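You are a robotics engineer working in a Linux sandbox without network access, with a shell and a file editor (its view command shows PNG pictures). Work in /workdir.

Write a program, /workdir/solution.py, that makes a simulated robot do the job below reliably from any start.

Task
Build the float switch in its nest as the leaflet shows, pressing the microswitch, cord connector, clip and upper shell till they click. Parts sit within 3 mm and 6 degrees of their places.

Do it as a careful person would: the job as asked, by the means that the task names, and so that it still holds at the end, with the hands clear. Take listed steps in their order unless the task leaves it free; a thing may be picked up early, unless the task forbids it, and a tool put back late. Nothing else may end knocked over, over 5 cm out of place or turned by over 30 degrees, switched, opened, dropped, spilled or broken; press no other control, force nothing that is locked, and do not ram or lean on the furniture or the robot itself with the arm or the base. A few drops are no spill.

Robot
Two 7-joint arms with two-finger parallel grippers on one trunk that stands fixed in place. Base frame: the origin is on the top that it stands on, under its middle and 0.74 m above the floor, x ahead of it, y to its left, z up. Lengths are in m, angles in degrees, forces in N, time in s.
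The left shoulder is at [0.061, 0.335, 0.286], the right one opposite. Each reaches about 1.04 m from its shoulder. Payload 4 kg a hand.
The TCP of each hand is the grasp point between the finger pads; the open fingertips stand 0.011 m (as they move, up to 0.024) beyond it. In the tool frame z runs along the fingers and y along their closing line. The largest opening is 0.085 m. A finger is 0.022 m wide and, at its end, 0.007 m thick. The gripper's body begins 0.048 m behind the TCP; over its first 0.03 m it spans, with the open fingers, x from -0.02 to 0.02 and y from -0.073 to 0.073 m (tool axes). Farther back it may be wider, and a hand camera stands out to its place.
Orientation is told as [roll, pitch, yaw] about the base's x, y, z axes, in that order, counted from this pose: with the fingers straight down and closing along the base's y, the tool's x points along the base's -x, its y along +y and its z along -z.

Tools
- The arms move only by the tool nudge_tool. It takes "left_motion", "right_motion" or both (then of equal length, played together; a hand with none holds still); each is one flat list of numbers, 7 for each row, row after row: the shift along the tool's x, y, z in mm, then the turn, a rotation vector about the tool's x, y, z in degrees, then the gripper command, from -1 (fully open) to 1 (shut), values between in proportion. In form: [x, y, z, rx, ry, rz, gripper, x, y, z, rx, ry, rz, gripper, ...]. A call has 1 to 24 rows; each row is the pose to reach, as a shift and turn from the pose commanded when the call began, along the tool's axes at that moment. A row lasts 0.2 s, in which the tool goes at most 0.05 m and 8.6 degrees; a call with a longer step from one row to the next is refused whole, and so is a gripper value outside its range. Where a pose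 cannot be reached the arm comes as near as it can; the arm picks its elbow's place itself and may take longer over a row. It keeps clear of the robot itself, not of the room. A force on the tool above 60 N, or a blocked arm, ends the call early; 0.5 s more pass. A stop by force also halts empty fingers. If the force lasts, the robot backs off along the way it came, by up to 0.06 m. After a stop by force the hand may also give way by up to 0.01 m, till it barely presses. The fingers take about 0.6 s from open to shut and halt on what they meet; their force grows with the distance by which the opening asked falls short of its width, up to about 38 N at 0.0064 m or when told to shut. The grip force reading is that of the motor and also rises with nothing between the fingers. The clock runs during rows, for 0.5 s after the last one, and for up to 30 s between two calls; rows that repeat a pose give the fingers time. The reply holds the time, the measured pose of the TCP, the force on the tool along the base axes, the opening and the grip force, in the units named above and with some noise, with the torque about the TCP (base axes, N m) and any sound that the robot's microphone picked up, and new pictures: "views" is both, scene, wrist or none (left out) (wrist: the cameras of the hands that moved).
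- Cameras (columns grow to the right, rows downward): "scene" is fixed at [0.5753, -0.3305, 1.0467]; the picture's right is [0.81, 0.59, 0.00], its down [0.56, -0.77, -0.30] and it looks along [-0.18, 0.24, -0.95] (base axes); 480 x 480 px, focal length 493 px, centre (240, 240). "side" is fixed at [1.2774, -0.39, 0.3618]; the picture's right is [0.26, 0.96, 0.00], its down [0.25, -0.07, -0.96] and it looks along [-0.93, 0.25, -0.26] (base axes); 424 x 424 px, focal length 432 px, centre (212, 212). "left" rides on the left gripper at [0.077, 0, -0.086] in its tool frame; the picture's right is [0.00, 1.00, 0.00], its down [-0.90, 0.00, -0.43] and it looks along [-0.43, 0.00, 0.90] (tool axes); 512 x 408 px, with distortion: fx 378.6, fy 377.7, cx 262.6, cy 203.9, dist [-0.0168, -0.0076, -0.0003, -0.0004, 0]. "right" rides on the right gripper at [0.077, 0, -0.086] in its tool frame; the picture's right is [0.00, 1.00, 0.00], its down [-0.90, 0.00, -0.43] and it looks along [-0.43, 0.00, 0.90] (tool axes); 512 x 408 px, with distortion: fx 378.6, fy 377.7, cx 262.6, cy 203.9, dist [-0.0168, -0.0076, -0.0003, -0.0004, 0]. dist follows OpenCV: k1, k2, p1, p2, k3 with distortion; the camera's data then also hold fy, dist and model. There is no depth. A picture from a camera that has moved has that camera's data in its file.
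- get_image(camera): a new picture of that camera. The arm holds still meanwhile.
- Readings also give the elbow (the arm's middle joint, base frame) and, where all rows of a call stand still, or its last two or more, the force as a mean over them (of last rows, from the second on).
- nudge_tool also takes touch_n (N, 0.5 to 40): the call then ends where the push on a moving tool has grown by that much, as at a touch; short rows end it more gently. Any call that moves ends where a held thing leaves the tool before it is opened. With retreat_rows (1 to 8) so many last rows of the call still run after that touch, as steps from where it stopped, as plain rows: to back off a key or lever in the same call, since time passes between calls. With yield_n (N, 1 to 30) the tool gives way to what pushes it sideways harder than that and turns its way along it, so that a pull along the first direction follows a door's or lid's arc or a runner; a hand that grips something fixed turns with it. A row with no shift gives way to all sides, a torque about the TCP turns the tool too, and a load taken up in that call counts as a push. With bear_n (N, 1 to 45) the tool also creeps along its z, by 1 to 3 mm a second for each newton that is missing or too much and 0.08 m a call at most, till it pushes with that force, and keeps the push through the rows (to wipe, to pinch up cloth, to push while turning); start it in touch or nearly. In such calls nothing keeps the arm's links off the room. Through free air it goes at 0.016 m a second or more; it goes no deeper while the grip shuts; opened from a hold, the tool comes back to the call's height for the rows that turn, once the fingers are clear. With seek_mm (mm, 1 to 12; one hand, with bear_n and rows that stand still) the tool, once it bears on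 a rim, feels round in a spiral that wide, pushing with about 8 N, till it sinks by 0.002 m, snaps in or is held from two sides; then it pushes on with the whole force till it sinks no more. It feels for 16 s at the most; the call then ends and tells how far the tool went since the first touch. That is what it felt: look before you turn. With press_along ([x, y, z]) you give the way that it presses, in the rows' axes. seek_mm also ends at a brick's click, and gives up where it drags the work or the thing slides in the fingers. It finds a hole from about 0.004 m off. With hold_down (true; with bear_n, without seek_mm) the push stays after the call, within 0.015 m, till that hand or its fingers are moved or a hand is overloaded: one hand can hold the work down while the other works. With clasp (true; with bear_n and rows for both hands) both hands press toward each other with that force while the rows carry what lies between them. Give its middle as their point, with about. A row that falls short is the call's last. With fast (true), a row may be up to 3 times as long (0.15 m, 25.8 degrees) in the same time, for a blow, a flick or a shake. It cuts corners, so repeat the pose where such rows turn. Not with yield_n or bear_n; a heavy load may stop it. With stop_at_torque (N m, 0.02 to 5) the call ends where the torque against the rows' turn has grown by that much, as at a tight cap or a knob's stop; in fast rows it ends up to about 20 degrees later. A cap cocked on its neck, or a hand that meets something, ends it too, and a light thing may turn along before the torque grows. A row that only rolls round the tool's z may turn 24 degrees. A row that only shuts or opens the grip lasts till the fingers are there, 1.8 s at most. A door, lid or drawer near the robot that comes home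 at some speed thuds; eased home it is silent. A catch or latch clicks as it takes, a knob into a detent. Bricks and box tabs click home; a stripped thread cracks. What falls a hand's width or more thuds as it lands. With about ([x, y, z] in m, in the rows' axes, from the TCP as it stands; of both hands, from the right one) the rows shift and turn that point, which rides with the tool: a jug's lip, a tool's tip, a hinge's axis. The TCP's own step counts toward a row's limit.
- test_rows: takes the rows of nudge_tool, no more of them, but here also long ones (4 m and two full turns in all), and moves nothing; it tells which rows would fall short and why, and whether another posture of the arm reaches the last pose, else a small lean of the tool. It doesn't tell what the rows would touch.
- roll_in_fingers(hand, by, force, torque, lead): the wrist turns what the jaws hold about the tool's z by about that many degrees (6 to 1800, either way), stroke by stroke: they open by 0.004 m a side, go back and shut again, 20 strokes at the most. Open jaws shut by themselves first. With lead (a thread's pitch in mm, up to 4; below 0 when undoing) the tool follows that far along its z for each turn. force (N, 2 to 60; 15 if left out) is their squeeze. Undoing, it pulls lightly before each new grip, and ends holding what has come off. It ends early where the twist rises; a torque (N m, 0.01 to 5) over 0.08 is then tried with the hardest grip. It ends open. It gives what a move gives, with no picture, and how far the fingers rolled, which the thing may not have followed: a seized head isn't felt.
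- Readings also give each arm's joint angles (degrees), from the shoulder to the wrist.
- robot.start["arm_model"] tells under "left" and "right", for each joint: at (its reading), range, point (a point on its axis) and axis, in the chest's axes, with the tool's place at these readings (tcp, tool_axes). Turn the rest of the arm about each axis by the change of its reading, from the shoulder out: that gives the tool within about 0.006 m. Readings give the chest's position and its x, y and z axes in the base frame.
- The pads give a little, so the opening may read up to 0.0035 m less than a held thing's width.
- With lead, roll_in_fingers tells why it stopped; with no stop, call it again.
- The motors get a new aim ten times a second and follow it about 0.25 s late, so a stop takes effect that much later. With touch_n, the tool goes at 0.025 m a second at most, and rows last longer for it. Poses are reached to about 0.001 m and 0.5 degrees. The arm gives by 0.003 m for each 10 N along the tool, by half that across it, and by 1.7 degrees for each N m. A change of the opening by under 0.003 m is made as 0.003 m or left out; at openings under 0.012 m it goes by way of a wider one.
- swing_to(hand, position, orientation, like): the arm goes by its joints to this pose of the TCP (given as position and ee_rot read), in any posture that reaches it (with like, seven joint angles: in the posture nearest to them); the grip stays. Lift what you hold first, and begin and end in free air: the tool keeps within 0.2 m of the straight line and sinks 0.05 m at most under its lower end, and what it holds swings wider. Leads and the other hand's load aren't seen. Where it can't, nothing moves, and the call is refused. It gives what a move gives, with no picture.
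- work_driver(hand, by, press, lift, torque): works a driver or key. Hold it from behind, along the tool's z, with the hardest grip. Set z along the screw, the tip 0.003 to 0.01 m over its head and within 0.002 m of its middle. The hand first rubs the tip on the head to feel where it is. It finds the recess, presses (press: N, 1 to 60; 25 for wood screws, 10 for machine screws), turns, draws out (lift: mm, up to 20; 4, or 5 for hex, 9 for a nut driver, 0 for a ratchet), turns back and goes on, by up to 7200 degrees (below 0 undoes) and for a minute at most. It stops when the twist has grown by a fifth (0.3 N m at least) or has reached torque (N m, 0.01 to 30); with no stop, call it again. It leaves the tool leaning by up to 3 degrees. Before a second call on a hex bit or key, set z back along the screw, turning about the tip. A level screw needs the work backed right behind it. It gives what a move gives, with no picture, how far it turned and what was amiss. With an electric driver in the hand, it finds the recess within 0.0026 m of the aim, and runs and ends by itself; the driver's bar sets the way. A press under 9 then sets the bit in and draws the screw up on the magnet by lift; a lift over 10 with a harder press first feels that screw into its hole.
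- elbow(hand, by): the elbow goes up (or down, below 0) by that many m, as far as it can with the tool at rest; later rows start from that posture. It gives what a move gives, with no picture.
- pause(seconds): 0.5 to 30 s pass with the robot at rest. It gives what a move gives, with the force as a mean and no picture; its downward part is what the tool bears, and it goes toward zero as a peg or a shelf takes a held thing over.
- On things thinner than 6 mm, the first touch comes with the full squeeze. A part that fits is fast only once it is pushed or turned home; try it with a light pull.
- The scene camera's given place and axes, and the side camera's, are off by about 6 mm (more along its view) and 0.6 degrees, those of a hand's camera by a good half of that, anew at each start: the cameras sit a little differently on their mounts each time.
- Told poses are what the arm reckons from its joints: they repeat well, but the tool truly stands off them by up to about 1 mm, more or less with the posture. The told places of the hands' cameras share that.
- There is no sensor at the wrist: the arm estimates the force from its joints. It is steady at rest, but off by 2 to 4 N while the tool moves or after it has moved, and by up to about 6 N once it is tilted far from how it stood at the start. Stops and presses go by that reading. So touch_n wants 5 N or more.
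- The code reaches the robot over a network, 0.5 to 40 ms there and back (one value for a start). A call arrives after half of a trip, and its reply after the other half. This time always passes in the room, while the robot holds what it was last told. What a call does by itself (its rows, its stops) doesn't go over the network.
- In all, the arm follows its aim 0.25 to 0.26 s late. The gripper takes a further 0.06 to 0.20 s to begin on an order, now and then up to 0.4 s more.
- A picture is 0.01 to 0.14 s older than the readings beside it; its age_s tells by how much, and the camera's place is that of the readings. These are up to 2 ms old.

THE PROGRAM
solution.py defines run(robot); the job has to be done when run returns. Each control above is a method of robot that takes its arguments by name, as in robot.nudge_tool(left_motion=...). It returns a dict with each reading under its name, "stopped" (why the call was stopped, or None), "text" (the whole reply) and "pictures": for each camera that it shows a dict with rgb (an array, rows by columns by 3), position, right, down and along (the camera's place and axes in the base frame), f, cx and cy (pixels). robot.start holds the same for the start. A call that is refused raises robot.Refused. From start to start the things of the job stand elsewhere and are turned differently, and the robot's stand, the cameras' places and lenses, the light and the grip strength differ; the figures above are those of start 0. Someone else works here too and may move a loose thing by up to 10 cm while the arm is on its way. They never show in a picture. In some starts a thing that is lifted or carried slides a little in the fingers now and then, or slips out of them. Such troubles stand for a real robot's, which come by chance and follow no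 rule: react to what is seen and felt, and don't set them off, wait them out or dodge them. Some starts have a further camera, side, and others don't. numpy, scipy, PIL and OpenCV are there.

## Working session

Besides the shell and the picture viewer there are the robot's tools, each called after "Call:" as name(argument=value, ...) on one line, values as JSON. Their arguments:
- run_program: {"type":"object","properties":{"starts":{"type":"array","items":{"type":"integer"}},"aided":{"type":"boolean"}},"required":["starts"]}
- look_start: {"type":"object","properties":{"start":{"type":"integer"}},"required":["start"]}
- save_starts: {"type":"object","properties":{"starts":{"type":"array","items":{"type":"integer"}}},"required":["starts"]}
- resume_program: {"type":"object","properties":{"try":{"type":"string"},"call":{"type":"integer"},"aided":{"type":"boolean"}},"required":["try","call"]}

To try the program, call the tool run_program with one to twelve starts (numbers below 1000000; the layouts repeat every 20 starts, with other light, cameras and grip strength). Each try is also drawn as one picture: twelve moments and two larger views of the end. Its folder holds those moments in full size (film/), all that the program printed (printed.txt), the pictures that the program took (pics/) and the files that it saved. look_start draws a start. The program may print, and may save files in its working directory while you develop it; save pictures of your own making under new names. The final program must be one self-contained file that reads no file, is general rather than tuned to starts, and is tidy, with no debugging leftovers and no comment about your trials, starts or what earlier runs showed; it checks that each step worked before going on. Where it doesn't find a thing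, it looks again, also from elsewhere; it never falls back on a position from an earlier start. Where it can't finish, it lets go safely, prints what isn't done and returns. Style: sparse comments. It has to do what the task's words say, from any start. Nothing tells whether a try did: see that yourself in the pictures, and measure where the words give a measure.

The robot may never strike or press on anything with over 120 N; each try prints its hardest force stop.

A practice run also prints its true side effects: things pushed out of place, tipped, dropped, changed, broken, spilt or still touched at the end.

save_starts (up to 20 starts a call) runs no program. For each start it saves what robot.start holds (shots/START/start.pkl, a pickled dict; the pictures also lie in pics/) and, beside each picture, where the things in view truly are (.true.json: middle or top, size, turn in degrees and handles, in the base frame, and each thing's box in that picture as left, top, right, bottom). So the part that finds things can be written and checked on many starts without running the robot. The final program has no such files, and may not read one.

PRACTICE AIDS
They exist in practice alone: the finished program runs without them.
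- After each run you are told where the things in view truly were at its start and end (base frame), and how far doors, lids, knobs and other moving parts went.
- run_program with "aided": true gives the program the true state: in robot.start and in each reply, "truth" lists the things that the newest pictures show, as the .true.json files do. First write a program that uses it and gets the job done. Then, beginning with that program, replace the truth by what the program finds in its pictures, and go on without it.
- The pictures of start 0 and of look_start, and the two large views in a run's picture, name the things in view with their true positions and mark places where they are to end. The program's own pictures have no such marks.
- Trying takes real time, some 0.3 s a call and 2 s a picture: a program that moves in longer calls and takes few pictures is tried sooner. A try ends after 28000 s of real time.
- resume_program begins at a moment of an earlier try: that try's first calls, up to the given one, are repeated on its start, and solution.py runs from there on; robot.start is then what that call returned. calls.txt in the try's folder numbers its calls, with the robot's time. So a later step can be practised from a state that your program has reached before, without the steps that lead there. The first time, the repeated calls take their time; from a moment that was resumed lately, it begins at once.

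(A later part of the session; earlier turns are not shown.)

```bash
cd /workdir; ls; ls src tools runs; wc -l src/*.py; cat src/10_head.py src/20_mesh.py
```

```text
pics
runs
shots
solution.py
src
src_009
start0
tools
view
runs:
002_start0
003_start0
004_start0
005_start0
006_start9
007_start9
008_start0
009_start0
010_start0
011_start0
012_start0
013_start0
014_start1
014_start2
014_start3
014_start4
014_start5
014_start6

src:
10_head.py
20_mesh.py
25_parts.py
30_view.py
35_chart.py
40_arm.py
50_cell.py
60_build.py

tools:
base.py
build.py
bundle.py
cellstub.py
collect.py
crop.py
dbg.py
drift.py
fingerfit.py
fit.pkl
fit2.pkl
kin.py
lib.py
mont.py
nests.pkl
pfit.py
refit.py
rep.py
shapes.py
show.py
t_chart.py
t_leaf.py
t_leaf2.py
t_low.py
t_upper.py
tl.py
x1.py
x_side.py
   79 src/10_head.py
  124 src/20_mesh.py
  135 src/25_parts.py
  188 src/30_view.py
   90 src/35_chart.py
  302 src/40_arm.py
  235 src/50_cell.py
  238 src/60_build.py
 1391 total
"""Builds the float switch in its nest, in the leaflet's order.

Parts are found by colour, measured by fitting edge models to the hand cameras'
pictures, measured again in the fingers, set in and, where they snap, pressed
till the microphone reports the click.
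"""
import collections
import functools
import itertools
import math

import cv2
import numpy as np
from scipy import ndimage
from scipy.spatial import ConvexHull
from scipy.spatial.transform import Rotation

MM = 0.001
UP = np.array([0.0, 0.0, 1.0])


class Trouble(Exception):
    """A step went wrong in a way that another attempt may mend."""


# ---------------------------------------------------------------- geometry

def frame(R=np.eye(3), p=(0, 0, 0)):
    T = np.eye(4)
    T[:3, :3], T[:3, 3] = R, p
    return T


def shift(x=0.0, y=0.0, z=0.0):
    return frame(p=(x, y, z))


def turn(x=0.0, y=0.0, z=0.0):
    return frame(Rotation.from_euler('xyz', [x, y, z], degrees=True).as_matrix())


def inv(T):
    return frame(T[:3, :3].T, -T[:3, :3].T @ T[:3, 3])


def apply(T, pts):
    return np.asarray(pts) @ T[:3, :3].T + T[:3, 3]


def twist(v):
    return frame(Rotation.from_rotvec(v[3:]).as_matrix(), v[:3])


def rotvec(T):
    return Rotation.from_matrix(T[:3, :3]).as_rotvec(degrees=True)


def heading(T):
    return math.degrees(math.atan2(T[1, 0], T[0, 0]))


def lean(T):
    return math.degrees(math.acos(np.clip(T[2, 2], -1, 1)))


def upright(T, z=0.0):
    return shift(T[0, 3], T[1, 3], z) @ turn(z=heading(T))


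def wrap(a):
    return (a + 180) % 360 - 180


def unit(v):
    return v / np.maximum(np.linalg.norm(v, axis=-1, keepdims=True), 1e-12)


DOWN = frame(np.diag([-1.0, 1.0, -1.0]))

# ---------------------------------------------------------------- shapes (mm)

def loft(rings, closed=False):
    """Vertices and faces of a solid through rings of points that run anticlockwise."""
    rings = np.asarray(rings, float)
    m, n = rings.shape[:2]
    faces = [[k * n + i, k * n + (i + 1) % n, (k + 1) % m * n + (i + 1) % n, (k + 1) % m * n + i]
             for k in range(m if closed else m - 1) for i in range(n)]
    if not closed:
        faces += [list(range(n))[::-1], list(range((m - 1) * n, m * n))]
    return rings.reshape(-1, 3), faces


def level(outline, z):
    return np.c_[outline, np.full(len(outline), z)]


def oblong(x0, x1, y0, y1):
    return np.array([(x0, y0), (x1, y0), (x1, y1), (x0, y1)], float)


def box(x0, x1, y0, y1, z0, z1):
    outline = oblong(x0, x1, *sorted((y0, y1)))
    return loft([level(outline, z0), level(outline, z1)])


def circle(x, y, r, n=16):
    a = np.arange(n) * 2 * np.pi / n
    return np.c_[x + r * np.cos(a), y + r * np.sin(a)]


def rounded_box(x0, x1, y0, y1, z0, z1, r):
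    a = np.radians(np.arange(4) * 30)
    corners = oblong(x0 + r, x1 - r, y0 + r, y1 - r)

    def outline(s):
        return np.vstack([c + s * np.c_[np.cos(a + (k + 2) * np.pi / 2), np.sin(a + (k + 2) * np.pi / 2)]
                          for k, c in enumerate(corners)])
    return loft([level(outline(max(r * np.sin(t), 0.01)), z0 + r - r * np.cos(t)) for t in a]
                + [level(outline(max(r * np.cos(t), 0.01)), z1 - r + r * np.sin(t)) for t in a])


def egg(shape, grow=0.0, notch=0.0):
    """Outline round two circles, from the narrow end; with a notch it is left open there."""
    xa, ra, xb, rb = shape
    flank = math.acos((ra - rb) / (xb - xa))
    ra, rb = ra + grow, rb + grow
    small = np.linspace(math.asin(notch / rb) if notch else flank / 15, flank, 8)
    large = np.linspace(flank, 2 * np.pi - flank, 25)
    upper = np.c_[xb + rb * np.cos(small), rb * np.sin(small)]
    return np.vstack([upper, np.c_[xa + ra * np.cos(large), ra * np.sin(large)], upper[::-1] * [1, -1]])


def wall(shape, profile, notch=0.0):
    """A profile of (outward offset, height) swept along an egg."""
    rings = np.array([level(egg(shape, g, notch), z) for g, z in profile])
    return loft(rings.transpose(1, 0, 2)[:, ::-1], closed=not notch)


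class Model:
    """The faces and edges of some solids."""

    def __init__(self, solids):
        vertices, triangles, edges, normals = [], [], [], []
        for v, faces in solids:
            first, sides = sum(map(len, vertices)), {}
            vertices.append(v * MM)
            for f in faces:
                normal = unit(np.cross(v[f], np.roll(v[f], -1, axis=0)).sum(0))
                triangles += [(first + f[0], first + a, first + b) for a, b in zip(f[1:], f[2:])]
                for a, b in zip(f, f[1:] + f[:1]):
                    sides.setdefault((first + min(a, b), first + max(a, b)), []).append(normal)
            edges += list(sides)
            normals += list(sides.values())
        self.blocks, self.vertices, self.triangles = vertices, np.vstack(vertices), np.array(triangles)
        self.edges, self.normals = np.array(edges), np.array(normals)
        self.sharp = (self.normals[:, 0] * self.normals[:, 1]).sum(1) < 0.8
        self.low, self.high = self.vertices.min(0), self.vertices.max(0)
        self.middle = (self.low + self.high) / 2

    def faces(self, T):
        return apply(T, self.vertices)[self.triangles]

    def outline(self, eye, spacing):
        """Points along the creases and outlines that face the eye, and their directions."""
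        a, b = self.vertices[self.edges.T]
        front = np.einsum('eki,ei->ek', self.normals, eye - a) > 0
        live = np.flatnonzero((front[:, 0] != front[:, 1]) | (self.sharp & front.all(1)))
        seen = np.linalg.norm(np.cross(b - a, unit(eye - a))[live], axis=1)
        counts = np.round(seen / spacing + 0.1).astype(int)
        index = np.repeat(live, counts)
        share = np.concatenate([(np.arange(n) + 0.5) / n for n in counts] + [[]])
        return a[index] + share[:, None] * (b - a)[index], unit(b - a)[index]


class MirrorBall(Model):
    """A polished ball shows its outline and, more clearly, the horizon that it mirrors."""

    def __init__(self, radius):
        self.radius = radius * MM
        super().__init__([loft([level(circle(0, 0, radius * math.sin(a), 12), radius * (1 - math.cos(a)))
                                for a in np.linspace(0.1, np.pi - 0.1, 9)])])

    def outline(self, eye, spacing):
        sight = unit(eye - self.middle)
        side = unit(np.cross(sight, [0.1, 1, 0]))
        ring = circle(0, 0, 1, max(12, int(5 * self.radius / spacing)))
        curves = [ring @ [side, np.cross(sight, side)], unit(sight + level(ring, -0.03))]
        along = [unit(np.roll(c, -1, axis=0) - np.roll(c, 1, axis=0)) for c in curves]
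        return self.middle + self.radius * np.vstack(curves), np.vstack(along)


def hidden(eye, pts, faces, slack=0.0004):
    """Which points have a face between them and the eye."""
    a, b, c = (faces - eye).transpose(1, 0, 2)
    normal = np.cross(b - a, c - a)
    offset = (normal * a).sum(1)
    near = offset < 0
    a, b, c, normal, offset = (x[near] for x in (a, b, c, normal, offset))
    reach = np.linalg.norm(pts - eye, axis=1)
    rays = (pts - eye) / reach[:, None]
    inside = (rays @ np.cross(a, b).T < 0) & (rays @ np.cross(b, c).T < 0) & (rays @ np.cross(c, a).T < 0)
    return (inside & ((rays @ normal.T) * (reach - slack)[:, None] < offset)).any(1)
```

```bash
cd /workdir; cat src/25_parts.py src/30_view.py
```

```text
# ---------------------------------------------------------------- the job's things (mm)
# Each stands on z = 0 with +x toward the cord's end of the float.

SHELL = (-24.85, 26.35, 32.95, 17.9)
SIDES = (-1, 1)


def nest_solids():
    return [box(-79.6, 89.6, -49.7, 49.7, 0.2, 7.2), box(58, 70.7, -7.7, 7.7, 7.8, 13.5),
            wall(SHELL, [(0.7, 7.8), (6.15, 7.8), (6.15, 12.7), (2.15, 12.7), (0.7, 10.8)])]


def lower_shell_solids():
    solids = [wall(SHELL, [(-3, 0), (0, 0), (0, 13.8), (-3, 13.8)], notch=5),
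              loft([level(egg(SHELL, -0.5), 0.1), level(egg(SHELL, -0.5), 3.9)]),
              box(15.2, 31, -12.85, 12.85, 3.9, 9.9), box(-44.4, -41.3, -8, 8, 3.9, 8.9)]
    for s in SIDES:
        solids += [box(-32.9, -6.9, s * 14, s * 17, 3.9, 8.9), box(5.7, 8.6, s * 5, s * 13, 3.9, 8.9),
                   loft([level(circle(26, s * 9.5, r, 12), z) for r, z in ((1.35, 9.9), (1.35, 15.3), (0.5, 17))])]
    return solids


def switch_solids():
    solids = [box(-7.85, 7.85, -13.85, 13.85, 0, 10.3), box(-10.4, -7.85, -2.9, 2.9, 2.7, 7.4)]
    for s in SIDES:
        solids += [box(7.85, 12, s * 2.7, s * 7.3, 4, 4.8),
                   loft([level(circle(3, s * 9.45, 1.95, 10), z) for z in (9.3, 10.32)])]
    return solids


def connector_solids():
    return [rounded_box(-1.5, 15, -8, 8, 0, 16, 1.5), box(-11.5, -1, -4.15, 4.15, 0, 16),
            box(-13.85, -11.5, -6.4, 6.4, 0, 16)]


def cage_solids():
    def flared(outline):
        return loft([level(outline(flare), z) for flare, z in ((0, 2.3), (0, 14.3), (1.1, 16))])
    solids = [box(-23, 23, -13.5, 13.5, 0, 2.3), flared(lambda f: oblong(-23, -19.5 - f, -11.1, 11.1))]
    for s in SIDES:
        solids += [flared(lambda f: oblong(-23, 23, *sorted((s * (10 + f), s * 13.5)))),
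                   flared(lambda f: oblong(19.4, 23, *sorted((s * (3.6 + f), s * 10))))]
    return solids


def striker_solids():
    return [box(-7.35, -2.55, -9.1, 9.1, 0.2, 19.7), box(-2.55, 7.8, -2.95, 2.95, 0.2, 19.7)]


def clip_solids():
    solids = [box(-22.9, 22.9, -13.35, 13.35, 13.1, 15.6)]
    for s in SIDES:
        solids += [box(-12, 12, s * 13.9, s * 16.7, 0, 16), box(-22.9, 22.9, s * 10.4, s * 13.35, 4.5, 13.1),
                   box(23.35, 26, s * 4.4, s * 10, 0, 16), box(-26, -23.35, s * 4.4, s * 10, 0, 16)]
    return solids


def upper_shell_solids():
    shape = (-24.9, 28.95, 32.8, 20.4)
    dome = [level(egg(shape, 7.8 * (math.cos(a) - 1)), 20 + 8.7 * math.sin(a)) for a in np.radians(range(0, 91, 15))]
    rim = [(-5.4, 4.2), (-1.4, 4.2), (-1.4, 0), (0, 0), (0, 13), (-5.4, 13)]
    return [wall(shape, rim, notch=4.9), loft([level(egg(shape), 13)] + dome)]


class Part:
    """A part: how it looks, how it is held and where it belongs.

    place is its x and z in the lower shell, grip the x of the fingertips and their usual and greatest height,
    colour its mean over a disc of radius core, press the x at which a part that snaps is pushed home.
    """

    def __init__(self, name, model, place, grip, width, colour, core, press=None, turns=(0,)):
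        self.name, self.model, self.turns = name, model, turns
        self.place = shift(place[0] * MM, 0, place[1] * MM)
        self.grip_x, self.grip_z, self.grip_limit = np.multiply(grip, MM)
        self.width, self.core, self.colour = width * MM, core * MM, np.array(colour)
        self.press = None if press is None else np.array([press * MM, 0, model.high[2]])
        self.radius = np.linalg.norm(model.vertices[:, :2], axis=1).max()
        self.round = isinstance(model, MirrorBall)
        self.pose = self.spot = None
        self.loose = press is not None

    def mismatch(self, colour):
        strength = np.linalg.norm(self.colour[1:])
        slack = np.array([0.09 + 0.25 * strength, 0.015 + 0.22 * strength, 0.015 + 0.22 * strength])
        return (((colour - self.colour) / slack) ** 2).sum(-1)


def leaflet_parts():
    """The parts in the leaflet's order."""
    return [
        Part('lower shell', Model(lower_shell_solids()), (0, 0), (-24, 6.5, 10), 52, (-0.3, -0.5, 0.66), 17),
        Part('microswitch', Model(switch_solids()), (23, 10), (0, 5, 6.5), 28, (-0.42, 0.11, 0.07), 9, press=1),
        Part('cord connector', Model(connector_solids()), (56.3, 6), (5, 4, 11), 16, (-0.18, 0.05, 0.12), 7, press=-6),
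        Part('ball cage', Model(cage_solids()), (-17.8, 4.2), (0, 10.8, 12), 27, (0.2, 0.08, 0.04), 14),
        Part('striker', Model(striker_solids()), (3.8, 6.6), (-5, 14.5, 15.5), 18, (-0.25, -0.6, -0.32), 5),
        Part('steel ball', MirrorBall(9.5), (-21, 6.6), (0, 7, 8.3), 19, (0.25, 0.07, 0.08), 5, turns=range(0, 180, 20)),
        Part('clip', Model(clip_solids()), (-17.8, 16), (0, 5, 11), 33, (0.1, 0.27, -1.15), 12, press=0, turns=(0, 180)),
        Part('upper shell', Model(upper_shell_solids()), (0, 9.5), (-24, 6, 15), 57, (-0.05, 1.0, 0.03), 17, press=0)]


# ---------------------------------------------------------------- the gripper (mm, tool frame)

CAMERA = shift(0.0768, 0, -0.0861) @ turn(y=-25.49) @ turn(z=90)


def tip_reach(width):
    """How far the fingertips stand beyond the TCP at an opening (m)."""
    return math.sqrt(0.05715 ** 2 - (width / 2 - 0.0056) ** 2) - 0.03255


def pad_model(width):
    half, tip = width / 2 / MM, tip_reach(width) / MM
    a = np.radians(range(0, 91, 30))
    side = np.vstack([[(11, tip - 37.5)], np.c_[6 + 5 * np.cos(a), tip - 5 + 5 * np.sin(a)]])
    outline = np.vstack([side, side[::-1] * [-1, 1]])
    return Model([loft([np.insert(outline, 1, y, axis=1) for y in sorted((s * (half + y0), s * (half + y1)))[::-1]])
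                  for s in SIDES for y0, y1 in ((0, 1.55), (1.55, 6.6))])


def finger_model(width):
    """Blocks that cover the fingers, to tell what they hide."""
    half, tip = width / 2 / MM, tip_reach(width) / MM
    return Model([box(-x, x, s * half, s * (half + y), tip - z0, tip - z1) for s in SIDES
                  for x, y, z0, z1 in ((11, 6.6, 38, 0), (8, 15, 45, 6), (14, 42, 75, 39))])


def finger_points(width):
    """Points on the leading faces of the fingers."""
    half, tip = width / 2, tip_reach(width)
    return np.array([(x * MM, s * (half + y * MM), tip - z * MM) for s in SIDES
                     for xs, ys, z in ((11, (0, 6.6), 0), (8, (11, 15), 7), (14, (20, 31, 42), 39))
                     for x in np.linspace(-xs, xs, 5) for y in ys])


# ---------------------------------------------------------------- pictures

def log_colour(rgb):
    r, g, b = np.moveaxis(np.log(rgb + 8), -1, 0)
    return np.stack([(r + g + b) / 3, r - g, b - g], axis=-1).astype(np.float32)


def bench_colour(colours):
    """The bench is the greenest large surface in a picture."""
    if len(colours) < 50:
        return np.zeros(3, np.float32)
    grey = colours[:, 1] + colours[:, 2]
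    bench = np.median(colours[grey <= np.percentile(grey, 50)], axis=0)
    off = np.linalg.norm(colours[:, 1:] - bench[1:], axis=1)
    return np.median(colours[off <= max(0.05, off.min())], axis=0)


class View:
    """A picture with its camera; a hand camera's pose follows its arm's calibration."""

    def __init__(self, picture, arm=None):
        axes = np.array([picture['right'], picture['down'], picture['along']], float).T
        self.told = frame(Rotation.from_matrix(axes).as_matrix(), picture['position'])
        self.arm = arm
        self.f = np.array([picture['f'], picture.get('fy', picture['f'])], float)
        self.c = np.array([picture['cx'], picture['cy']], float) - (0 if arm else 0.5)
        self.dist = np.array(picture.get('dist', np.zeros(5)), float)
        self.rgb = np.asarray(picture['rgb'])[..., :3].astype(np.float32)
        self.size = np.array(self.rgb.shape[1::-1])
        light = self.rgb.mean(2)
        r, g, b = self.rgb.transpose(2, 0, 1) / (light + 25)
        tint = cv2.GaussianBlur(np.dstack([r - g, (r + g) / 2 - b]), (0, 0), 0.9)
        shade = cv2.GaussianBlur(2 * np.sqrt((light + 25) / 130), (0, 0), 0.6)
        self.features = np.dstack([shade, 1.3 * tint[..., 0], 0.9 * tint[..., 1]])
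        self.tool = self.told @ inv(CAMERA)
        self.fingers = finger_model(arm.width).faces(self.tool) if arm else np.zeros((0, 3, 3))

    @property
    def pose(self):
        return self.told @ self.arm.mount if self.arm else self.told

    def oriented(self):
        """Saturated contrast across eight directions, spread by a pixel or two."""
        gx, gy = (cv2.Sobel(self.features, cv2.CV_32F, *d) / 8 for d in ((1, 0), (0, 1)))
        c = np.array([np.linalg.norm(gx * math.cos(a) + gy * math.sin(a), axis=2) for a in np.arange(8) * np.pi / 8])
        c = np.maximum(c - 0.5 * np.roll(c, 4, axis=0), 0)
        return np.array([cv2.GaussianBlur(cv2.dilate(m, np.ones((3, 3))), (0, 0), 0.8) for m in c / (c + 0.04)])

    def pixels(self, cam):
        x, y = (cam[..., :2] / np.maximum(cam[..., 2:], 0.01)).T
        k1, k2, p1, p2, k3 = self.dist
        r2 = np.minimum(x * x + y * y, 1.5)
        s = 1 + r2 * (k1 + r2 * (k2 + r2 * k3))
        bent = np.array([x * s + 2 * p1 * x * y + p2 * (r2 + 2 * x * x), y * s + p1 * (r2 + 2 * y * y) + 2 * p2 * x * y])
        return bent.T * self.f + self.c

    def project(self, pts):
        return self.pixels(apply(inv(self.pose), pts))

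    def ground(self, uv, z=0.0):
        """Where the rays through pixels meet a level plane."""
        K = np.array([[self.f[0], 0, self.c[0]], [0, self.f[1], self.c[1]], [0, 0, 1]])
        xy = cv2.undistortPoints(np.array(uv, float).reshape(-1, 1, 2), K, self.dist)[:, 0]
        T = self.pose
        rays = np.c_[xy, np.ones(len(xy))] @ T[:3, :3].T
        return (T[:3, 3] + rays * ((z - T[2, 3]) / np.minimum(rays[:, 2:], -0.01))).reshape(*np.shape(uv)[:-1], 3)

    def inside(self, uv, margin=0):
        return np.all((uv >= margin) & (uv <= self.size - 1 - margin), axis=-1)

    def covered(self, spheres=(), faces=()):
        """A mask of the pixels behind the fingers, some spheres and some triangles."""
        mask = np.zeros(self.size[::-1], np.uint8)
        for *centre, radius in spheres:
            x, y, z = apply(inv(self.pose), centre)
            if z > radius and math.hypot(x, y) < 1.2 * z:
                uv = self.project([centre])[0]
                cv2.circle(mask, (int(uv[0]), int(uv[1])), int(self.f[0] * radius * math.hypot(x, y, z) / z ** 2), 1, -1)
        triangles = np.vstack([self.fingers, *faces])
        cam = apply(inv(self.pose), triangles.reshape(-1, 3))
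        uv = np.clip(self.pixels(cam), -3000, 3000).reshape(-1, 3, 2)
        for corners in uv[(cam[:, 2].reshape(-1, 3) > 0.01).all(1)]:
            cv2.fillConvexPoly(mask, np.round(corners).astype(np.int32), 1)
        return cv2.dilate(mask, np.ones((3, 3))).astype(np.float32)

    def sample(self, image, uv):
        flat = uv.reshape(-1, uv.shape[-2], 2).astype(np.float32)
        out = cv2.remap(image, flat[..., 0], flat[..., 1], cv2.INTER_LINEAR, borderMode=cv2.BORDER_REPLICATE)
        return out.reshape(uv.shape[:-1] + image.shape[2:])


class Edges:
    """A model's visible edge points in one view, with the picture's contrast across each."""
    STEP = 0.5

    def __init__(self, view, model, T, reach, others=(), spacing=3.5):
        self.view, self.reach = view, reach
        eye = view.pose[:3, 3]
        local_eye = apply(inv(T), eye)
        self.scale = np.linalg.norm(local_eye - model.middle) / view.f[0]
        local, along = model.outline(local_eye, spacing * self.scale)
        pts = apply(T, local)
        uv = view.project(pts)
        tangent = unit(view.project(apply(T, local + 1e-4 * along)) - uv)
        normal = tangent[:, ::-1] * [1, -1]
        keep = view.inside(uv, 4) & ~hidden(eye, pts, model.faces(T))
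        cover = np.vstack([view.fingers, *others])
        if len(cover) and keep.any():
            across = normal @ view.pose[:3, :2].T * 2.5 * self.scale
            lifted = pts + unit(eye - pts) * 0.001
            keep &= ~(hidden(eye, lifted + across, cover) | hidden(eye, lifted - across, cover))
        self.local, self.uv, self.normal, tangent = local[keep], uv[keep], normal[keep], tangent[keep]
        self.offsets = np.arange(-reach - 1, reach + 1.01, self.STEP)
        self.contrast = np.zeros((len(self.uv), len(self.offsets)))
        if reach and len(self.uv):
            spots = self.uv[:, None] + self.offsets[None, :, None] * self.normal[:, None]
            profile = np.mean([view.sample(view.features, spots + k * tangent[:, None])
                               for k in (-1.5, -0.5, 0.5, 1.5)], axis=0)
            self.contrast[:, 1:-1] = np.linalg.norm(profile[:, 2:] - profile[:, :-2], axis=2)

    def moved(self, T):
        """How far each point lies along its normal at another pose, in pixels."""
        return ((self.view.project(apply(T, self.local)) - self.uv) * self.normal).sum(1)

    def match(self, spread):
        """The offset of the likeliest contrast peak for each point, and its weight."""
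        c = self.contrast
        peak = np.zeros(c.shape, bool)
        peak[:, 2:-2] = (c[:, 2:-2] >= c[:, 1:-3]) & (c[:, 2:-2] > c[:, 3:-1])
        merit = peak * c / (c + 0.1) * np.exp(-0.5 * (self.offsets / spread) ** 2)
        k = np.clip(merit.argmax(1), 1, c.shape[1] - 2)
        i = np.arange(len(c))
        a, b, e = c[i, k - 1], c[i, k], c[i, k + 1]
        fine = np.clip(0.5 * (a - e) / np.minimum(a - 2 * b + e, -1e-6), -0.5, 0.5)
        return self.offsets[k] + fine * self.STEP, (merit[i, k] > 0) * b ** 2 / (b ** 2 + 0.04 ** 2)



def fit(views, model, T, sigma, anchor=None, others=(), spreads=(3, 2, 1.3, 1, 0.8)):
    """The pose near T that lays a model's edges on the pictures' edges, and the share of them found.

    sigma is how far T may be off (mm and degrees) along and about the anchor's axes.
    """
    anchor = T if anchor is None else anchor
    scale = np.r_[np.multiply(sigma[:3], MM), np.radians(sigma[3:])]
    x, found = np.zeros(6), [0.0]

    def at(x):
        return anchor @ twist(x * scale) @ inv(anchor) @ T

    for spread in spreads:
        H, b, found = np.eye(6), -x, []
        for view in views:
            edges = Edges(view, model, at(x), int(2 * spread + 2), others)
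            if len(edges.uv) > 5:
                d, w = edges.match(spread)
                found += list(w * np.exp(-0.5 * (d / 0.7) ** 2))
                w = w / (1 + (d / (0.6 * spread)) ** 2) ** 2
                J = np.array([edges.moved(at(x + 0.01 * u)) for u in np.eye(6)]) / 0.01
                H, b = H + (J * w) @ J.T, b + J @ (w * d)
        x = x + np.linalg.solve(H, b)
    return at(x), float(np.sum(found) / max(len(found), 25))


def search(view, model, poses, reach, others=(), level=True):
    """Slides each pose over the picture by up to reach (m); the best places, best first, with their scores."""
    eye = view.pose[:3, 3]
    r = int(np.clip(reach * view.f[0] / np.linalg.norm(eye - poses[0][:3, 3]), 2, 70))
    windows = np.lib.stride_tricks.sliding_window_view(
        np.pad(view.oriented, ((0, 0), (r, r), (r, r))), (2 * r + 1, 2 * r + 1), axis=(1, 2))
    ranked = []
    for T in poses:
        edges = Edges(view, model, T, 0, others, spacing=3 + np.ptp(model.vertices) / 0.04)
        if len(edges.uv) < 8:
            continue
        u, v = np.round(edges.uv).astype(int).T
        k = np.round(np.arctan2(edges.normal[:, 1], edges.normal[:, 0]) * 8 / np.pi).astype(int) % 8
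        score = windows[k, v, u].sum(0) / (len(u) + 5)
        best = np.array(np.unravel_index(score.argmax(), score.shape))[::-1] - r
        middle = apply(T, model.middle)
        if level:
            by = view.ground(view.project(middle[None]) + best, middle[2])[0] - middle
        else:
            by = view.pose[:3, :2] @ (best / view.f) * ((middle - eye) @ view.pose[:3, 2])
        ranked.append((float(score.max()), shift(*by) @ T))
    return sorted(ranked, key=lambda item: -item[0])
```

```bash
cd /workdir; cat src/35_chart.py src/40_arm.py
```

```text
class Chart:
    """A picture laid flat on the bench, as brightness, redness and blueness relative to the bench's own."""
    CELL = 0.002

    def __init__(self, view, spheres, faces=()):
        corners = view.ground(oblong(0, view.size[0], 0, view.size[1]))[:, :2]
        self.origin = np.clip(corners.min(0), (-0.25, -0.9), (1.0, 0.6))
        far = np.clip(corners.max(0), self.origin + 0.05, (1.1, 0.7))
        x, y = np.meshgrid(*(np.arange(a, b, self.CELL) for a, b in zip(self.origin, far)))
        pts = np.dstack([x, y, np.full(x.shape, 0.009)])
        uv = view.project(pts.reshape(-1, 3)).reshape(*x.shape, 2)
        self.known = view.inside(uv, 2) & (view.sample(view.covered(spheres, faces), uv) == 0)
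        coarse = self.CELL * view.f[0] / max(view.pose[2, 3], 0.05)
        rgb = cv2.GaussianBlur(view.rgb, (0, 0), 0.45 * coarse) if coarse > 1.5 else view.rgb
        colour = log_colour(view.sample(rgb, uv))
        bench = bench_colour(colour[self.known])
        plain = self.known & (np.linalg.norm((colour - bench) * [0.08, 1, 1], axis=2) < 0.05)
        self.colour = colour - bench - self.mean(colour - bench, plain, 0.018, 0.02)
        self.odd = np.clip(np.linalg.norm(self.colour * [0.25, 1, 1], axis=2) / 0.05 - 1, 0, 1)
        self.pts = pts

    def mean(self, image, where, size, floor=1e-3):
        w = where.astype(np.float32)
        total, weight = (cv2.GaussianBlur(m, (0, 0), size / self.CELL) for m in (image * w[..., None], w))
        return total / (weight + floor)[..., None]

    def band(self, image, inner, outer):
        """The mean of an image over a ring round each cell, and how much of that ring is in sight."""
        n = int(outer / self.CELL) + 1
        r = np.hypot(*np.mgrid[-n:n + 1, -n:n + 1]) * self.CELL
        kernel = ((r >= inner) & (r <= outer)).astype(np.float32)
        w = self.known.astype(np.float32)[..., None]
        sums = cv2.filter2D(np.dstack([np.atleast_3d(image) * w, w]), -1, kernel / kernel.sum(),
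                            borderType=cv2.BORDER_CONSTANT)
        return sums[..., :-1] / (sums[..., -1:] + 1e-3), sums[..., -1]

    def spots(self, part):
        """Places that look like a part, as (misfit, position), the likeliest first."""
        core, seen = self.band(self.colour, 0, part.core)
        around, seen_around = self.band(self.odd, part.radius + 0.004, part.radius + 0.01)
        misfit = part.mismatch(core) + (4 * around[..., 0]) ** 2 + 6 * (1 - seen) + 2 * (1 - seen_around)
        misfit = cv2.GaussianBlur(np.where(seen > 0.3, misfit, 50).astype(np.float32), (0, 0), 0.6)
        lowest = (misfit == ndimage.minimum_filter(misfit, int(2 * part.radius / self.CELL) + 7)) & (misfit < 16)
        found = []
        for row, column in zip(*np.nonzero(lowest)):
            n = int(part.radius / self.CELL)
            near = np.s_[max(row - n, 0):row + n + 1, max(column - n, 0):column + n + 1]
            w = np.exp((misfit[row, column] - misfit[near]) / 3)
            found.append((float(misfit[row, column]), np.tensordot(w, self.pts[near]) / w.sum() * [1, 1, 0]))
        return sorted(found, key=lambda spot: spot[0])

    def pattern(self, image, patches, yaws, allowed=lambda pts, yaw: True):
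        """Where weighted polygons (mm) best match an image that runs from -1 to 1: a pose and a score."""
        image = cv2.blur((image * self.known).astype(np.float32), (2, 2))[::2, ::2]
        pts, cell = self.pts[::2, ::2], 2 * self.CELL / MM
        n = int(max(np.linalg.norm(p, axis=1).max() for p, _ in patches) / cell) + 1
        best = (np.eye(4), -1.0)
        for yaw in yaws:
            kernel = np.zeros((4 * (2 * n + 1),) * 2, np.float32)
            for polygon, weight in patches:
                corners = 4 * (polygon @ turn(z=yaw)[:2, :2].T / cell + n) + 1.5
                cv2.fillPoly(kernel, [np.round(corners).astype(np.int32)], weight)
            kernel = cv2.resize(kernel, (2 * n + 1,) * 2, interpolation=cv2.INTER_AREA)
            score = cv2.filter2D(image, -1, kernel / np.abs(kernel).sum(), borderType=cv2.BORDER_CONSTANT)
            score = score * allowed(pts, yaw)
            if score.max() > best[1]:
                x, y, _ = pts.reshape(-1, 3)[score.argmax()]
                best = (shift(x, y) @ turn(z=yaw), float(score.max()))
        return best

    def nest(self):
        bright = np.clip(self.colour[..., 0] / 0.12 - 1.2, -1, 1)
        patches = [(oblong(-92, 102, -62, 62), -1), (oblong(-80, 90, -50, 50), 1), (egg(SHELL, 7), -2), (egg(SHELL), 0)]
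        T, _ = self.pattern(bright, patches, range(0, 360, 8))
        return self.pattern(bright, patches, heading(T) + np.r_[-6:7:2, 174:187:2])

    def leaflet(self, nest):
        """The middle of the leaflet's foot, with +y toward its back."""
        light, red, blue = np.moveaxis(self.colour, 2, 0)
        paper = np.clip(np.minimum(light / 0.12 - 1.2, (0.055 - blue) / 0.02), -1, 1)
        patches = [(oblong(-230, 230, -25, 15), -1), (oblong(-210, 210, 0, 15), 1.7)]

        def faces_nest(pts, yaw):
            across, depth = np.moveaxis((pts - nest[:3, 3]) @ turn(z=yaw)[:3, :2], 2, 0)
            return (0.06 < depth) & (depth < 0.45) & (np.abs(across) < 0.35)

        T, _ = self.pattern(paper, patches, range(0, 360, 4), faces_nest)
        return self.pattern(paper, patches, heading(T) + np.arange(-3, 4), faces_nest)


# ---------------------------------------------------------------- arms

def hand_spheres(opening):
    """Spheres (x, y, z, radius in the tool frame) that cover the gripper and its cameras."""
    half = opening / 2
    rows = [(0, 0, -0.125, 0.045), (0, 0, -0.08, 0.043), (0.077, 0, -0.092, 0.028), (0.05, 0, -0.12, 0.025),
            (0.05, 0.025, -0.165, 0.032), (0.05, -0.025, -0.165, 0.032), (-0.05, 0, -0.11, 0.028)]
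    for s in (-1, 1):
        rows += [(0, s * (half + 0.005), 0.005, 0.013), (0, s * (half + 0.012), -0.02, 0.017),
                 (0, s * (half * 0.5 + 0.033), -0.055, 0.022)]
    return np.array(rows)


MAST = np.array([(0, 0, 0.03, 0.06), (0.055, 0, 0.09, 0.04), (-0.08, 0, 0.1, 0.05), (-0.1, 0, 0.72, 0.11)]
                + [(-0.005 - 0.2 * z, 0, z, 0.035) for z in np.arange(0.1, 0.7, 0.04)])


def gap(a, b):
    """Least distance between two sets of spheres."""
    return (np.linalg.norm(a[:, None, :3] - b[None, :, :3], axis=2) - a[:, None, 3] - b[None, :, 3]).min()


class Chain:
    """Kinematics of one arm in the base frame."""

    def __init__(self, start, side):
        m = start['arm_model'][side]
        chest = frame(np.array(start['chest axes'], float).T, start['chest position'])
        self.mirror = 1 if side == 'right' else -1
        self.at = np.array(m['at'], float)
        self.low, self.high = np.array(m['range'], float).T
        self.point = apply(chest, m['point'])
        self.axis = unit(np.array(m['axis'], float) @ chest[:3, :3].T)
        self.tool = chest @ frame(Rotation.from_matrix(np.array(m['tool_axes']).T).as_matrix(), m['tcp'])
        self.K = np.array([np.cross(np.eye(3), a) for a in self.axis])
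        self.K2 = self.K @ self.K
        self.foot = self.point[0, :2]

    def forward(self, q):
        a = np.radians(q - self.at)[:, None, None]
        steps = np.eye(3) + np.sin(a) * self.K + (1 - np.cos(a)) * self.K2
        R, t = np.eye(3), np.zeros(3)
        pts, axes = np.empty((7, 3)), np.empty((7, 3))
        for i in range(7):
            pts[i], axes[i] = R @ self.point[i] + t, R @ self.axis[i]
            R = R @ steps[i]
            t = pts[i] - R @ self.point[i]
        return frame(R, t) @ self.tool, pts, axes

    def solve(self, T, swivel=0.0, seed=None):
        """Elbow-up joint angles for a tool pose, with the third joint at swivel; None if out of reach."""
        wrist = T[:3, 3] - 0.3095 * T[:3, 2]
        out = wrist - [*self.foot, self.point[1, 2]]
        span = np.linalg.norm(out)
        if not 0.247 < span < 0.728:
            return None
        if seed is None:
            j1 = self.mirror * math.degrees(math.atan2(out[1], out[0]))
            j4 = 180 - math.degrees(math.acos((0.2758 - span ** 2) / 0.2645))
            j2 = math.degrees(math.acos(out[2] / span) - math.acos((0.0783 + span ** 2) / (0.8416 * span)))
            j7 = wrap(self.mirror * heading(T) - j1)
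            seed = [j1, j2, 0, j4, 0, 180 - j2 - j4, j7]
        q = np.array(seed, float)
        free = np.arange(7) != 2
        for _ in range(60):
            q[2] += np.clip(swivel - q[2], -10, 10)
            now, pts, axes = self.forward(q)
            e = np.r_[T[:3, 3] - now[:3, 3], 0.3 * np.radians(rotvec(T @ inv(now)))]
            if np.linalg.norm(e) < 1e-4 and q[2] == swivel:
                q[6] = wrap(q[6])
                return q if self.within(q) else None
            J = np.vstack([np.cross(axes, now[:3, 3] - pts).T, 0.3 * axes.T])[:, free]
            dq = J.T @ np.linalg.solve(J @ J.T + 2e-5 * np.eye(6), e)
            q[free] += np.degrees(dq * min(1, 0.3 / np.abs(dq).max()))
        return None

    def within(self, q):
        margin = np.array([5, 5, 5, 1, 5, 3, 8])
        return bool(np.all(q > self.low + margin) and np.all(q < self.high - margin))

    def spheres(self, q, opening=0.085):
        """Spheres over the base, the links and the hand, and the tool's pose."""
        T, pts, _ = self.forward(q)
        base = np.array([(*self.foot, z, 0.055) for z in np.arange(0.03, 0.32, 0.045)])
        links = [np.c_[np.linspace(pts[a], pts[b], n)[1:], np.full(n - 1, r)]
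                 for a, b, n, r in ((1, 3, 9, 0.058), (3, 5, 8, 0.053), (5, 6, 5, 0.046))]
        hand = hand_spheres(opening)
        hand[:, :3] = apply(T, hand[:, :3])
        return base, np.vstack(links), hand, T


class Arm:
    """One arm: its readings, its camera, straight moves of the tool and planned swings."""

    def __init__(self, cell, side):
        self.cell, self.side = cell, side
        self.chain = Chain(cell.robot.start, side)
        self.grip, self.load, self.held = -1.0, None, None
        self.mount, self.calibrated = np.eye(4), False
        self.offsets = [np.zeros(3)]
        self.view(cell.robot.start['pictures'][side])
        self.offsets.pop(0)
        self.aim = self.pose

    def read(self, key):
        return np.array(self.cell.last[f'{self.side}_{key}'], float)

    @property
    def offset(self):
        """The told TCP stands a little off the told camera, which agrees better with the pictures."""
        return np.mean(self.offsets, axis=0)

    @property
    def pose(self):
        return shift(*self.read('position') - self.offset) @ turn(*self.read('ee_rot')) @ DOWN

    @property
    def joints(self):
        return self.read('joint angles')

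    @property
    def width(self):
        return float(self.read('width'))

    @property
    def other(self):
        return next(a for a in self.cell.arms if a is not self)

    def view(self, picture):
        view = View(picture, self)
        self.offsets.append(self.read('position') - view.tool[:3, 3])
        return view

    def look(self):
        return self.view(self.cell.robot.get_image(camera=self.side)['pictures'][self.side])

    def calibrate(self):
        """Finds how the camera sits on the hand from its pictures of the finger pads."""
        found = []
        for width in (0.07, 0.055, 0.04, 0.025, 0.06, 0.045, 0.03):
            self.open(width)
            view, pads = self.look(), pad_model(self.width)
            view.fingers = view.fingers[:0]
            _, T = search(view, pads, [view.tool @ shift(z=z * MM) for z in range(-12, 13, 4)], 0.014, level=False)[0]
            T, share = fit([view], pads, T, (5, 5, 5, 0.35, 0.35, 0.35), view.tool, spreads=(4, 3, 2, 1.3, 1, 0.8, 0.8))
            mount = inv(CAMERA) @ inv(T) @ view.pose
            note('mount', self.side, mount[:3, 3] / MM, rotvec(mount), share)  # dbg
            if share > 0.45:
                found.append(np.r_[mount[:3, 3], np.radians(rotvec(mount))])
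            if len(found) == 4:
                self.mount, self.calibrated = twist(np.median(found, axis=0)), True
                return
        raise Trouble(f'the {self.side} camera does not show its fingers')

    def settle(self, aim):
        """Keeps track of the commanded pose, which rows count from."""
        off = inv(aim) @ self.pose
        near = np.linalg.norm(off[:3, 3]) < 0.0015 and np.linalg.norm(rotvec(off)) < 0.8
        self.aim = aim if near and not self.cell.last['stopped'] else self.pose
        if self.load and self.width < self.load.width - 0.005:
            part, self.load = self.load, None
            part.pose, part.spot = None, self.pose[:3, 3] * [1, 1, 0]
            raise Trouble(f'the {part.name} slipped out of the fingers')

    def rows(self, poses, **options):
        """Plays poses of the tool; tells whether it ran to the end."""
        steps = [inv(self.aim) @ T for T in poses]
        flat = [float(v) for D in steps for v in (*D[:3, 3] / MM, *rotvec(D), self.grip)]
        reply = self.cell.call('nudge_tool', **{f'{self.side}_motion': flat}, **options)
        self.settle(poses[-1])
        return not reply['stopped']

    def between(self, a, b, pace):
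        D = inv(a) @ b
        v = np.r_[D[:3, 3], np.radians(rotvec(D))]
        n = max(1, math.ceil(np.linalg.norm(v[:3]) / pace), math.ceil(np.linalg.norm(v[3:]) / 0.1))
        return [a @ twist(v * i / n) for i in range(1, n + 1)]

    def play(self, poses, **options):
        return all(self.rows(poses[i:i + 24], **options) for i in range(0, len(poses), 24))

    def line(self, T, pace=0.02, **options):
        return self.play(self.between(self.aim, T, pace) + [T], **options)

    def rise(self, by, **options):
        return self.line(shift(z=by) @ self.aim, **options)

    def feel(self, T, slow=0.01, force=7):
        """Goes to a pose, slowly over the last stretch, and stops at a touch; tells whether it got there."""
        way = T[:3, 3] - self.aim[:3, 3]
        near = shift(*-unit(way) * min(slow, np.linalg.norm(way))) @ T
        return self.play(self.between(self.aim, near, 0.005) + self.between(near, T, 0.001) + [T], touch_n=force)

    def open(self, width):
        self.grip, self.load = float(np.clip(1 - width / 0.0425, -1, 1)), None
        self.rows([self.aim] * 2)

    def clearance(self, q, opening=0.085, others=None):
        """Least distance of the arm in a posture from the room, the mast and the other arm."""
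        base, links, hand, _ = self.chain.spheres(q, opening)
        body = np.vstack([links, hand])
        others = self.other.joints if others is None else others
        fixed = np.vstack([MAST, *self.other.chain.spheres(others)[:3]])
        return min(gap(body, fixed), gap(hand, base), self.cell.room_gap(body))

    def path_clear(self, a, b, floor, opening, need):
        n = max(2, int(np.abs(b - a)[:6].max() / 3), int(abs(b[6] - a[6]) / 12))
        for q in np.linspace(a, b, n + 1)[1:]:
            if self.chain.forward(q)[0][2, 3] < floor or self.clearance(q, opening) < need:
                return False
        return True

    def level_path(self, a, b):
        """Postures between two others that keep the tool's height as on a straight line."""
        za, zb = (self.chain.forward(q)[0][2, 3] for q in (a, b))
        mid = (a + b) / 2
        T = self.chain.forward(mid)[0]
        sag = T[2, 3] - (za + zb) / 2
        if abs(sag) < 0.006 + 0.15 * abs(za - zb) or max(abs(a[2]), abs(b[2])) > 50:
            return [b]
        q = self.chain.solve(shift(z=-sag) @ T, mid[2], mid)
        return [b] if q is None else self.level_path(a, q) + self.level_path(q, b)

    def route(self, goal, opening):
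        start = self.joints
        ends = [self.chain.forward(q)[0] for q in (start, goal)]
        floor = min(T[2, 3] for T in ends) - 0.012
        need = min(0.012, self.clearance(start, opening) - 0.003, self.clearance(goal, opening) - 0.003)

        def through(vias):
            path = [start]
            for q in [*vias, goal]:
                path += self.level_path(path[-1], q)
            ok = all(self.path_clear(a, b, floor, opening, need) for a, b in zip(path, path[1:]))
            return path[1:] if ok else None

        path = through([])
        if path:
            return path
        rng = np.random.default_rng(0)
        for trial in range(400):
            spread = 0.04 + trial * 0.0008
            vias = []
            for share in ([rng.uniform(0.2, 0.8)] if trial % 3 == 0 else [rng.uniform(0, 0.3), rng.uniform(0.7, 1)]):
                q = start + share * (goal - start)
                p = self.chain.forward(q)[0][:3, 3] + rng.normal(size=3) * spread * [1, 1, 0]
                p[2] = max(p[2], floor + 0.012) + max(0, rng.normal() * (spread - 0.06))
                via = self.chain.solve(shift(*p) @ DOWN @ turn(z=180), float(np.clip(q[2], -40, 40)))
                if via is None:
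                    via = self.chain.solve(shift(*p) @ DOWN @ turn(z=90), float(np.clip(q[2], -40, 40)))
                if via is not None:
                    via[6] = (start[6] if share < 0.3 else goal[6]) if len(vias) or share < 0.3 else q[6]
                    vias.append(via)
            if vias and all(self.clearance(q, opening) > need for q in vias):
                path = through(vias)
                if path:
                    return path
        raise Trouble(f'no free way for the {self.side} arm')

    def swing(self, goal):
        for q in self.route(goal, max(self.width, 0.03)):
            T = self.chain.forward(q)[0]
            rpy = Rotation.from_matrix((T @ DOWN)[:3, :3]).as_euler('xyz', degrees=True)
            self.cell.call('swing_to', hand=self.side, position=(T[:3, 3] + self.offset).tolist(),
                           orientation=rpy.tolist(), like=q.tolist())
            self.settle(T)

    def posture(self, poses, opening=0.085, need=0.008, others=None):
        """Joint angles for the first pose, with an elbow that suits all of the poses, and a cost."""
        cost = None
        for swivel in (0, 20, -20, 40, -40):
            qs = []
            for T in poses:
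                q = self.chain.solve(T, swivel, qs[-1] if qs else None)
                if q is None or (qs and abs(q[6] - qs[-1][6]) > 90):
                    break
                qs.append(q)
            else:
                room = min(self.clearance(q, opening, others) for q in qs)
                if room > need:
                    return qs[0], abs(swivel) / 40 + max(0, 0.04 - room) / 0.02
                cost = math.inf
        return None, cost

    def rests(self):
        """Folded postures that hold the hand high."""
        turns = (30, 60, 5) if self.side == 'left' else (-55, -20, 10)
        return [np.array([j1, -6, 0, 66, 0, 108, np.clip(self.joints[6], -150, 150)]) for j1 in turns]

    def go(self, goal):
        """Swings to a posture, first rising clear of the bench."""
        if np.abs(goal - self.joints).max() > 1.5:
            low = self.cell.headroom(self.load) - (self.pose[2, 3] - tip_reach(self.width))
            if low > 0.004:
                self.rise(low)
            self.swing(goal)

    def park(self):
        if self.pose[2, 3] < 0.5:
            self.go(next((q for q in self.rests() if self.clearance(q) > 0.02), self.rests()[0]))
```

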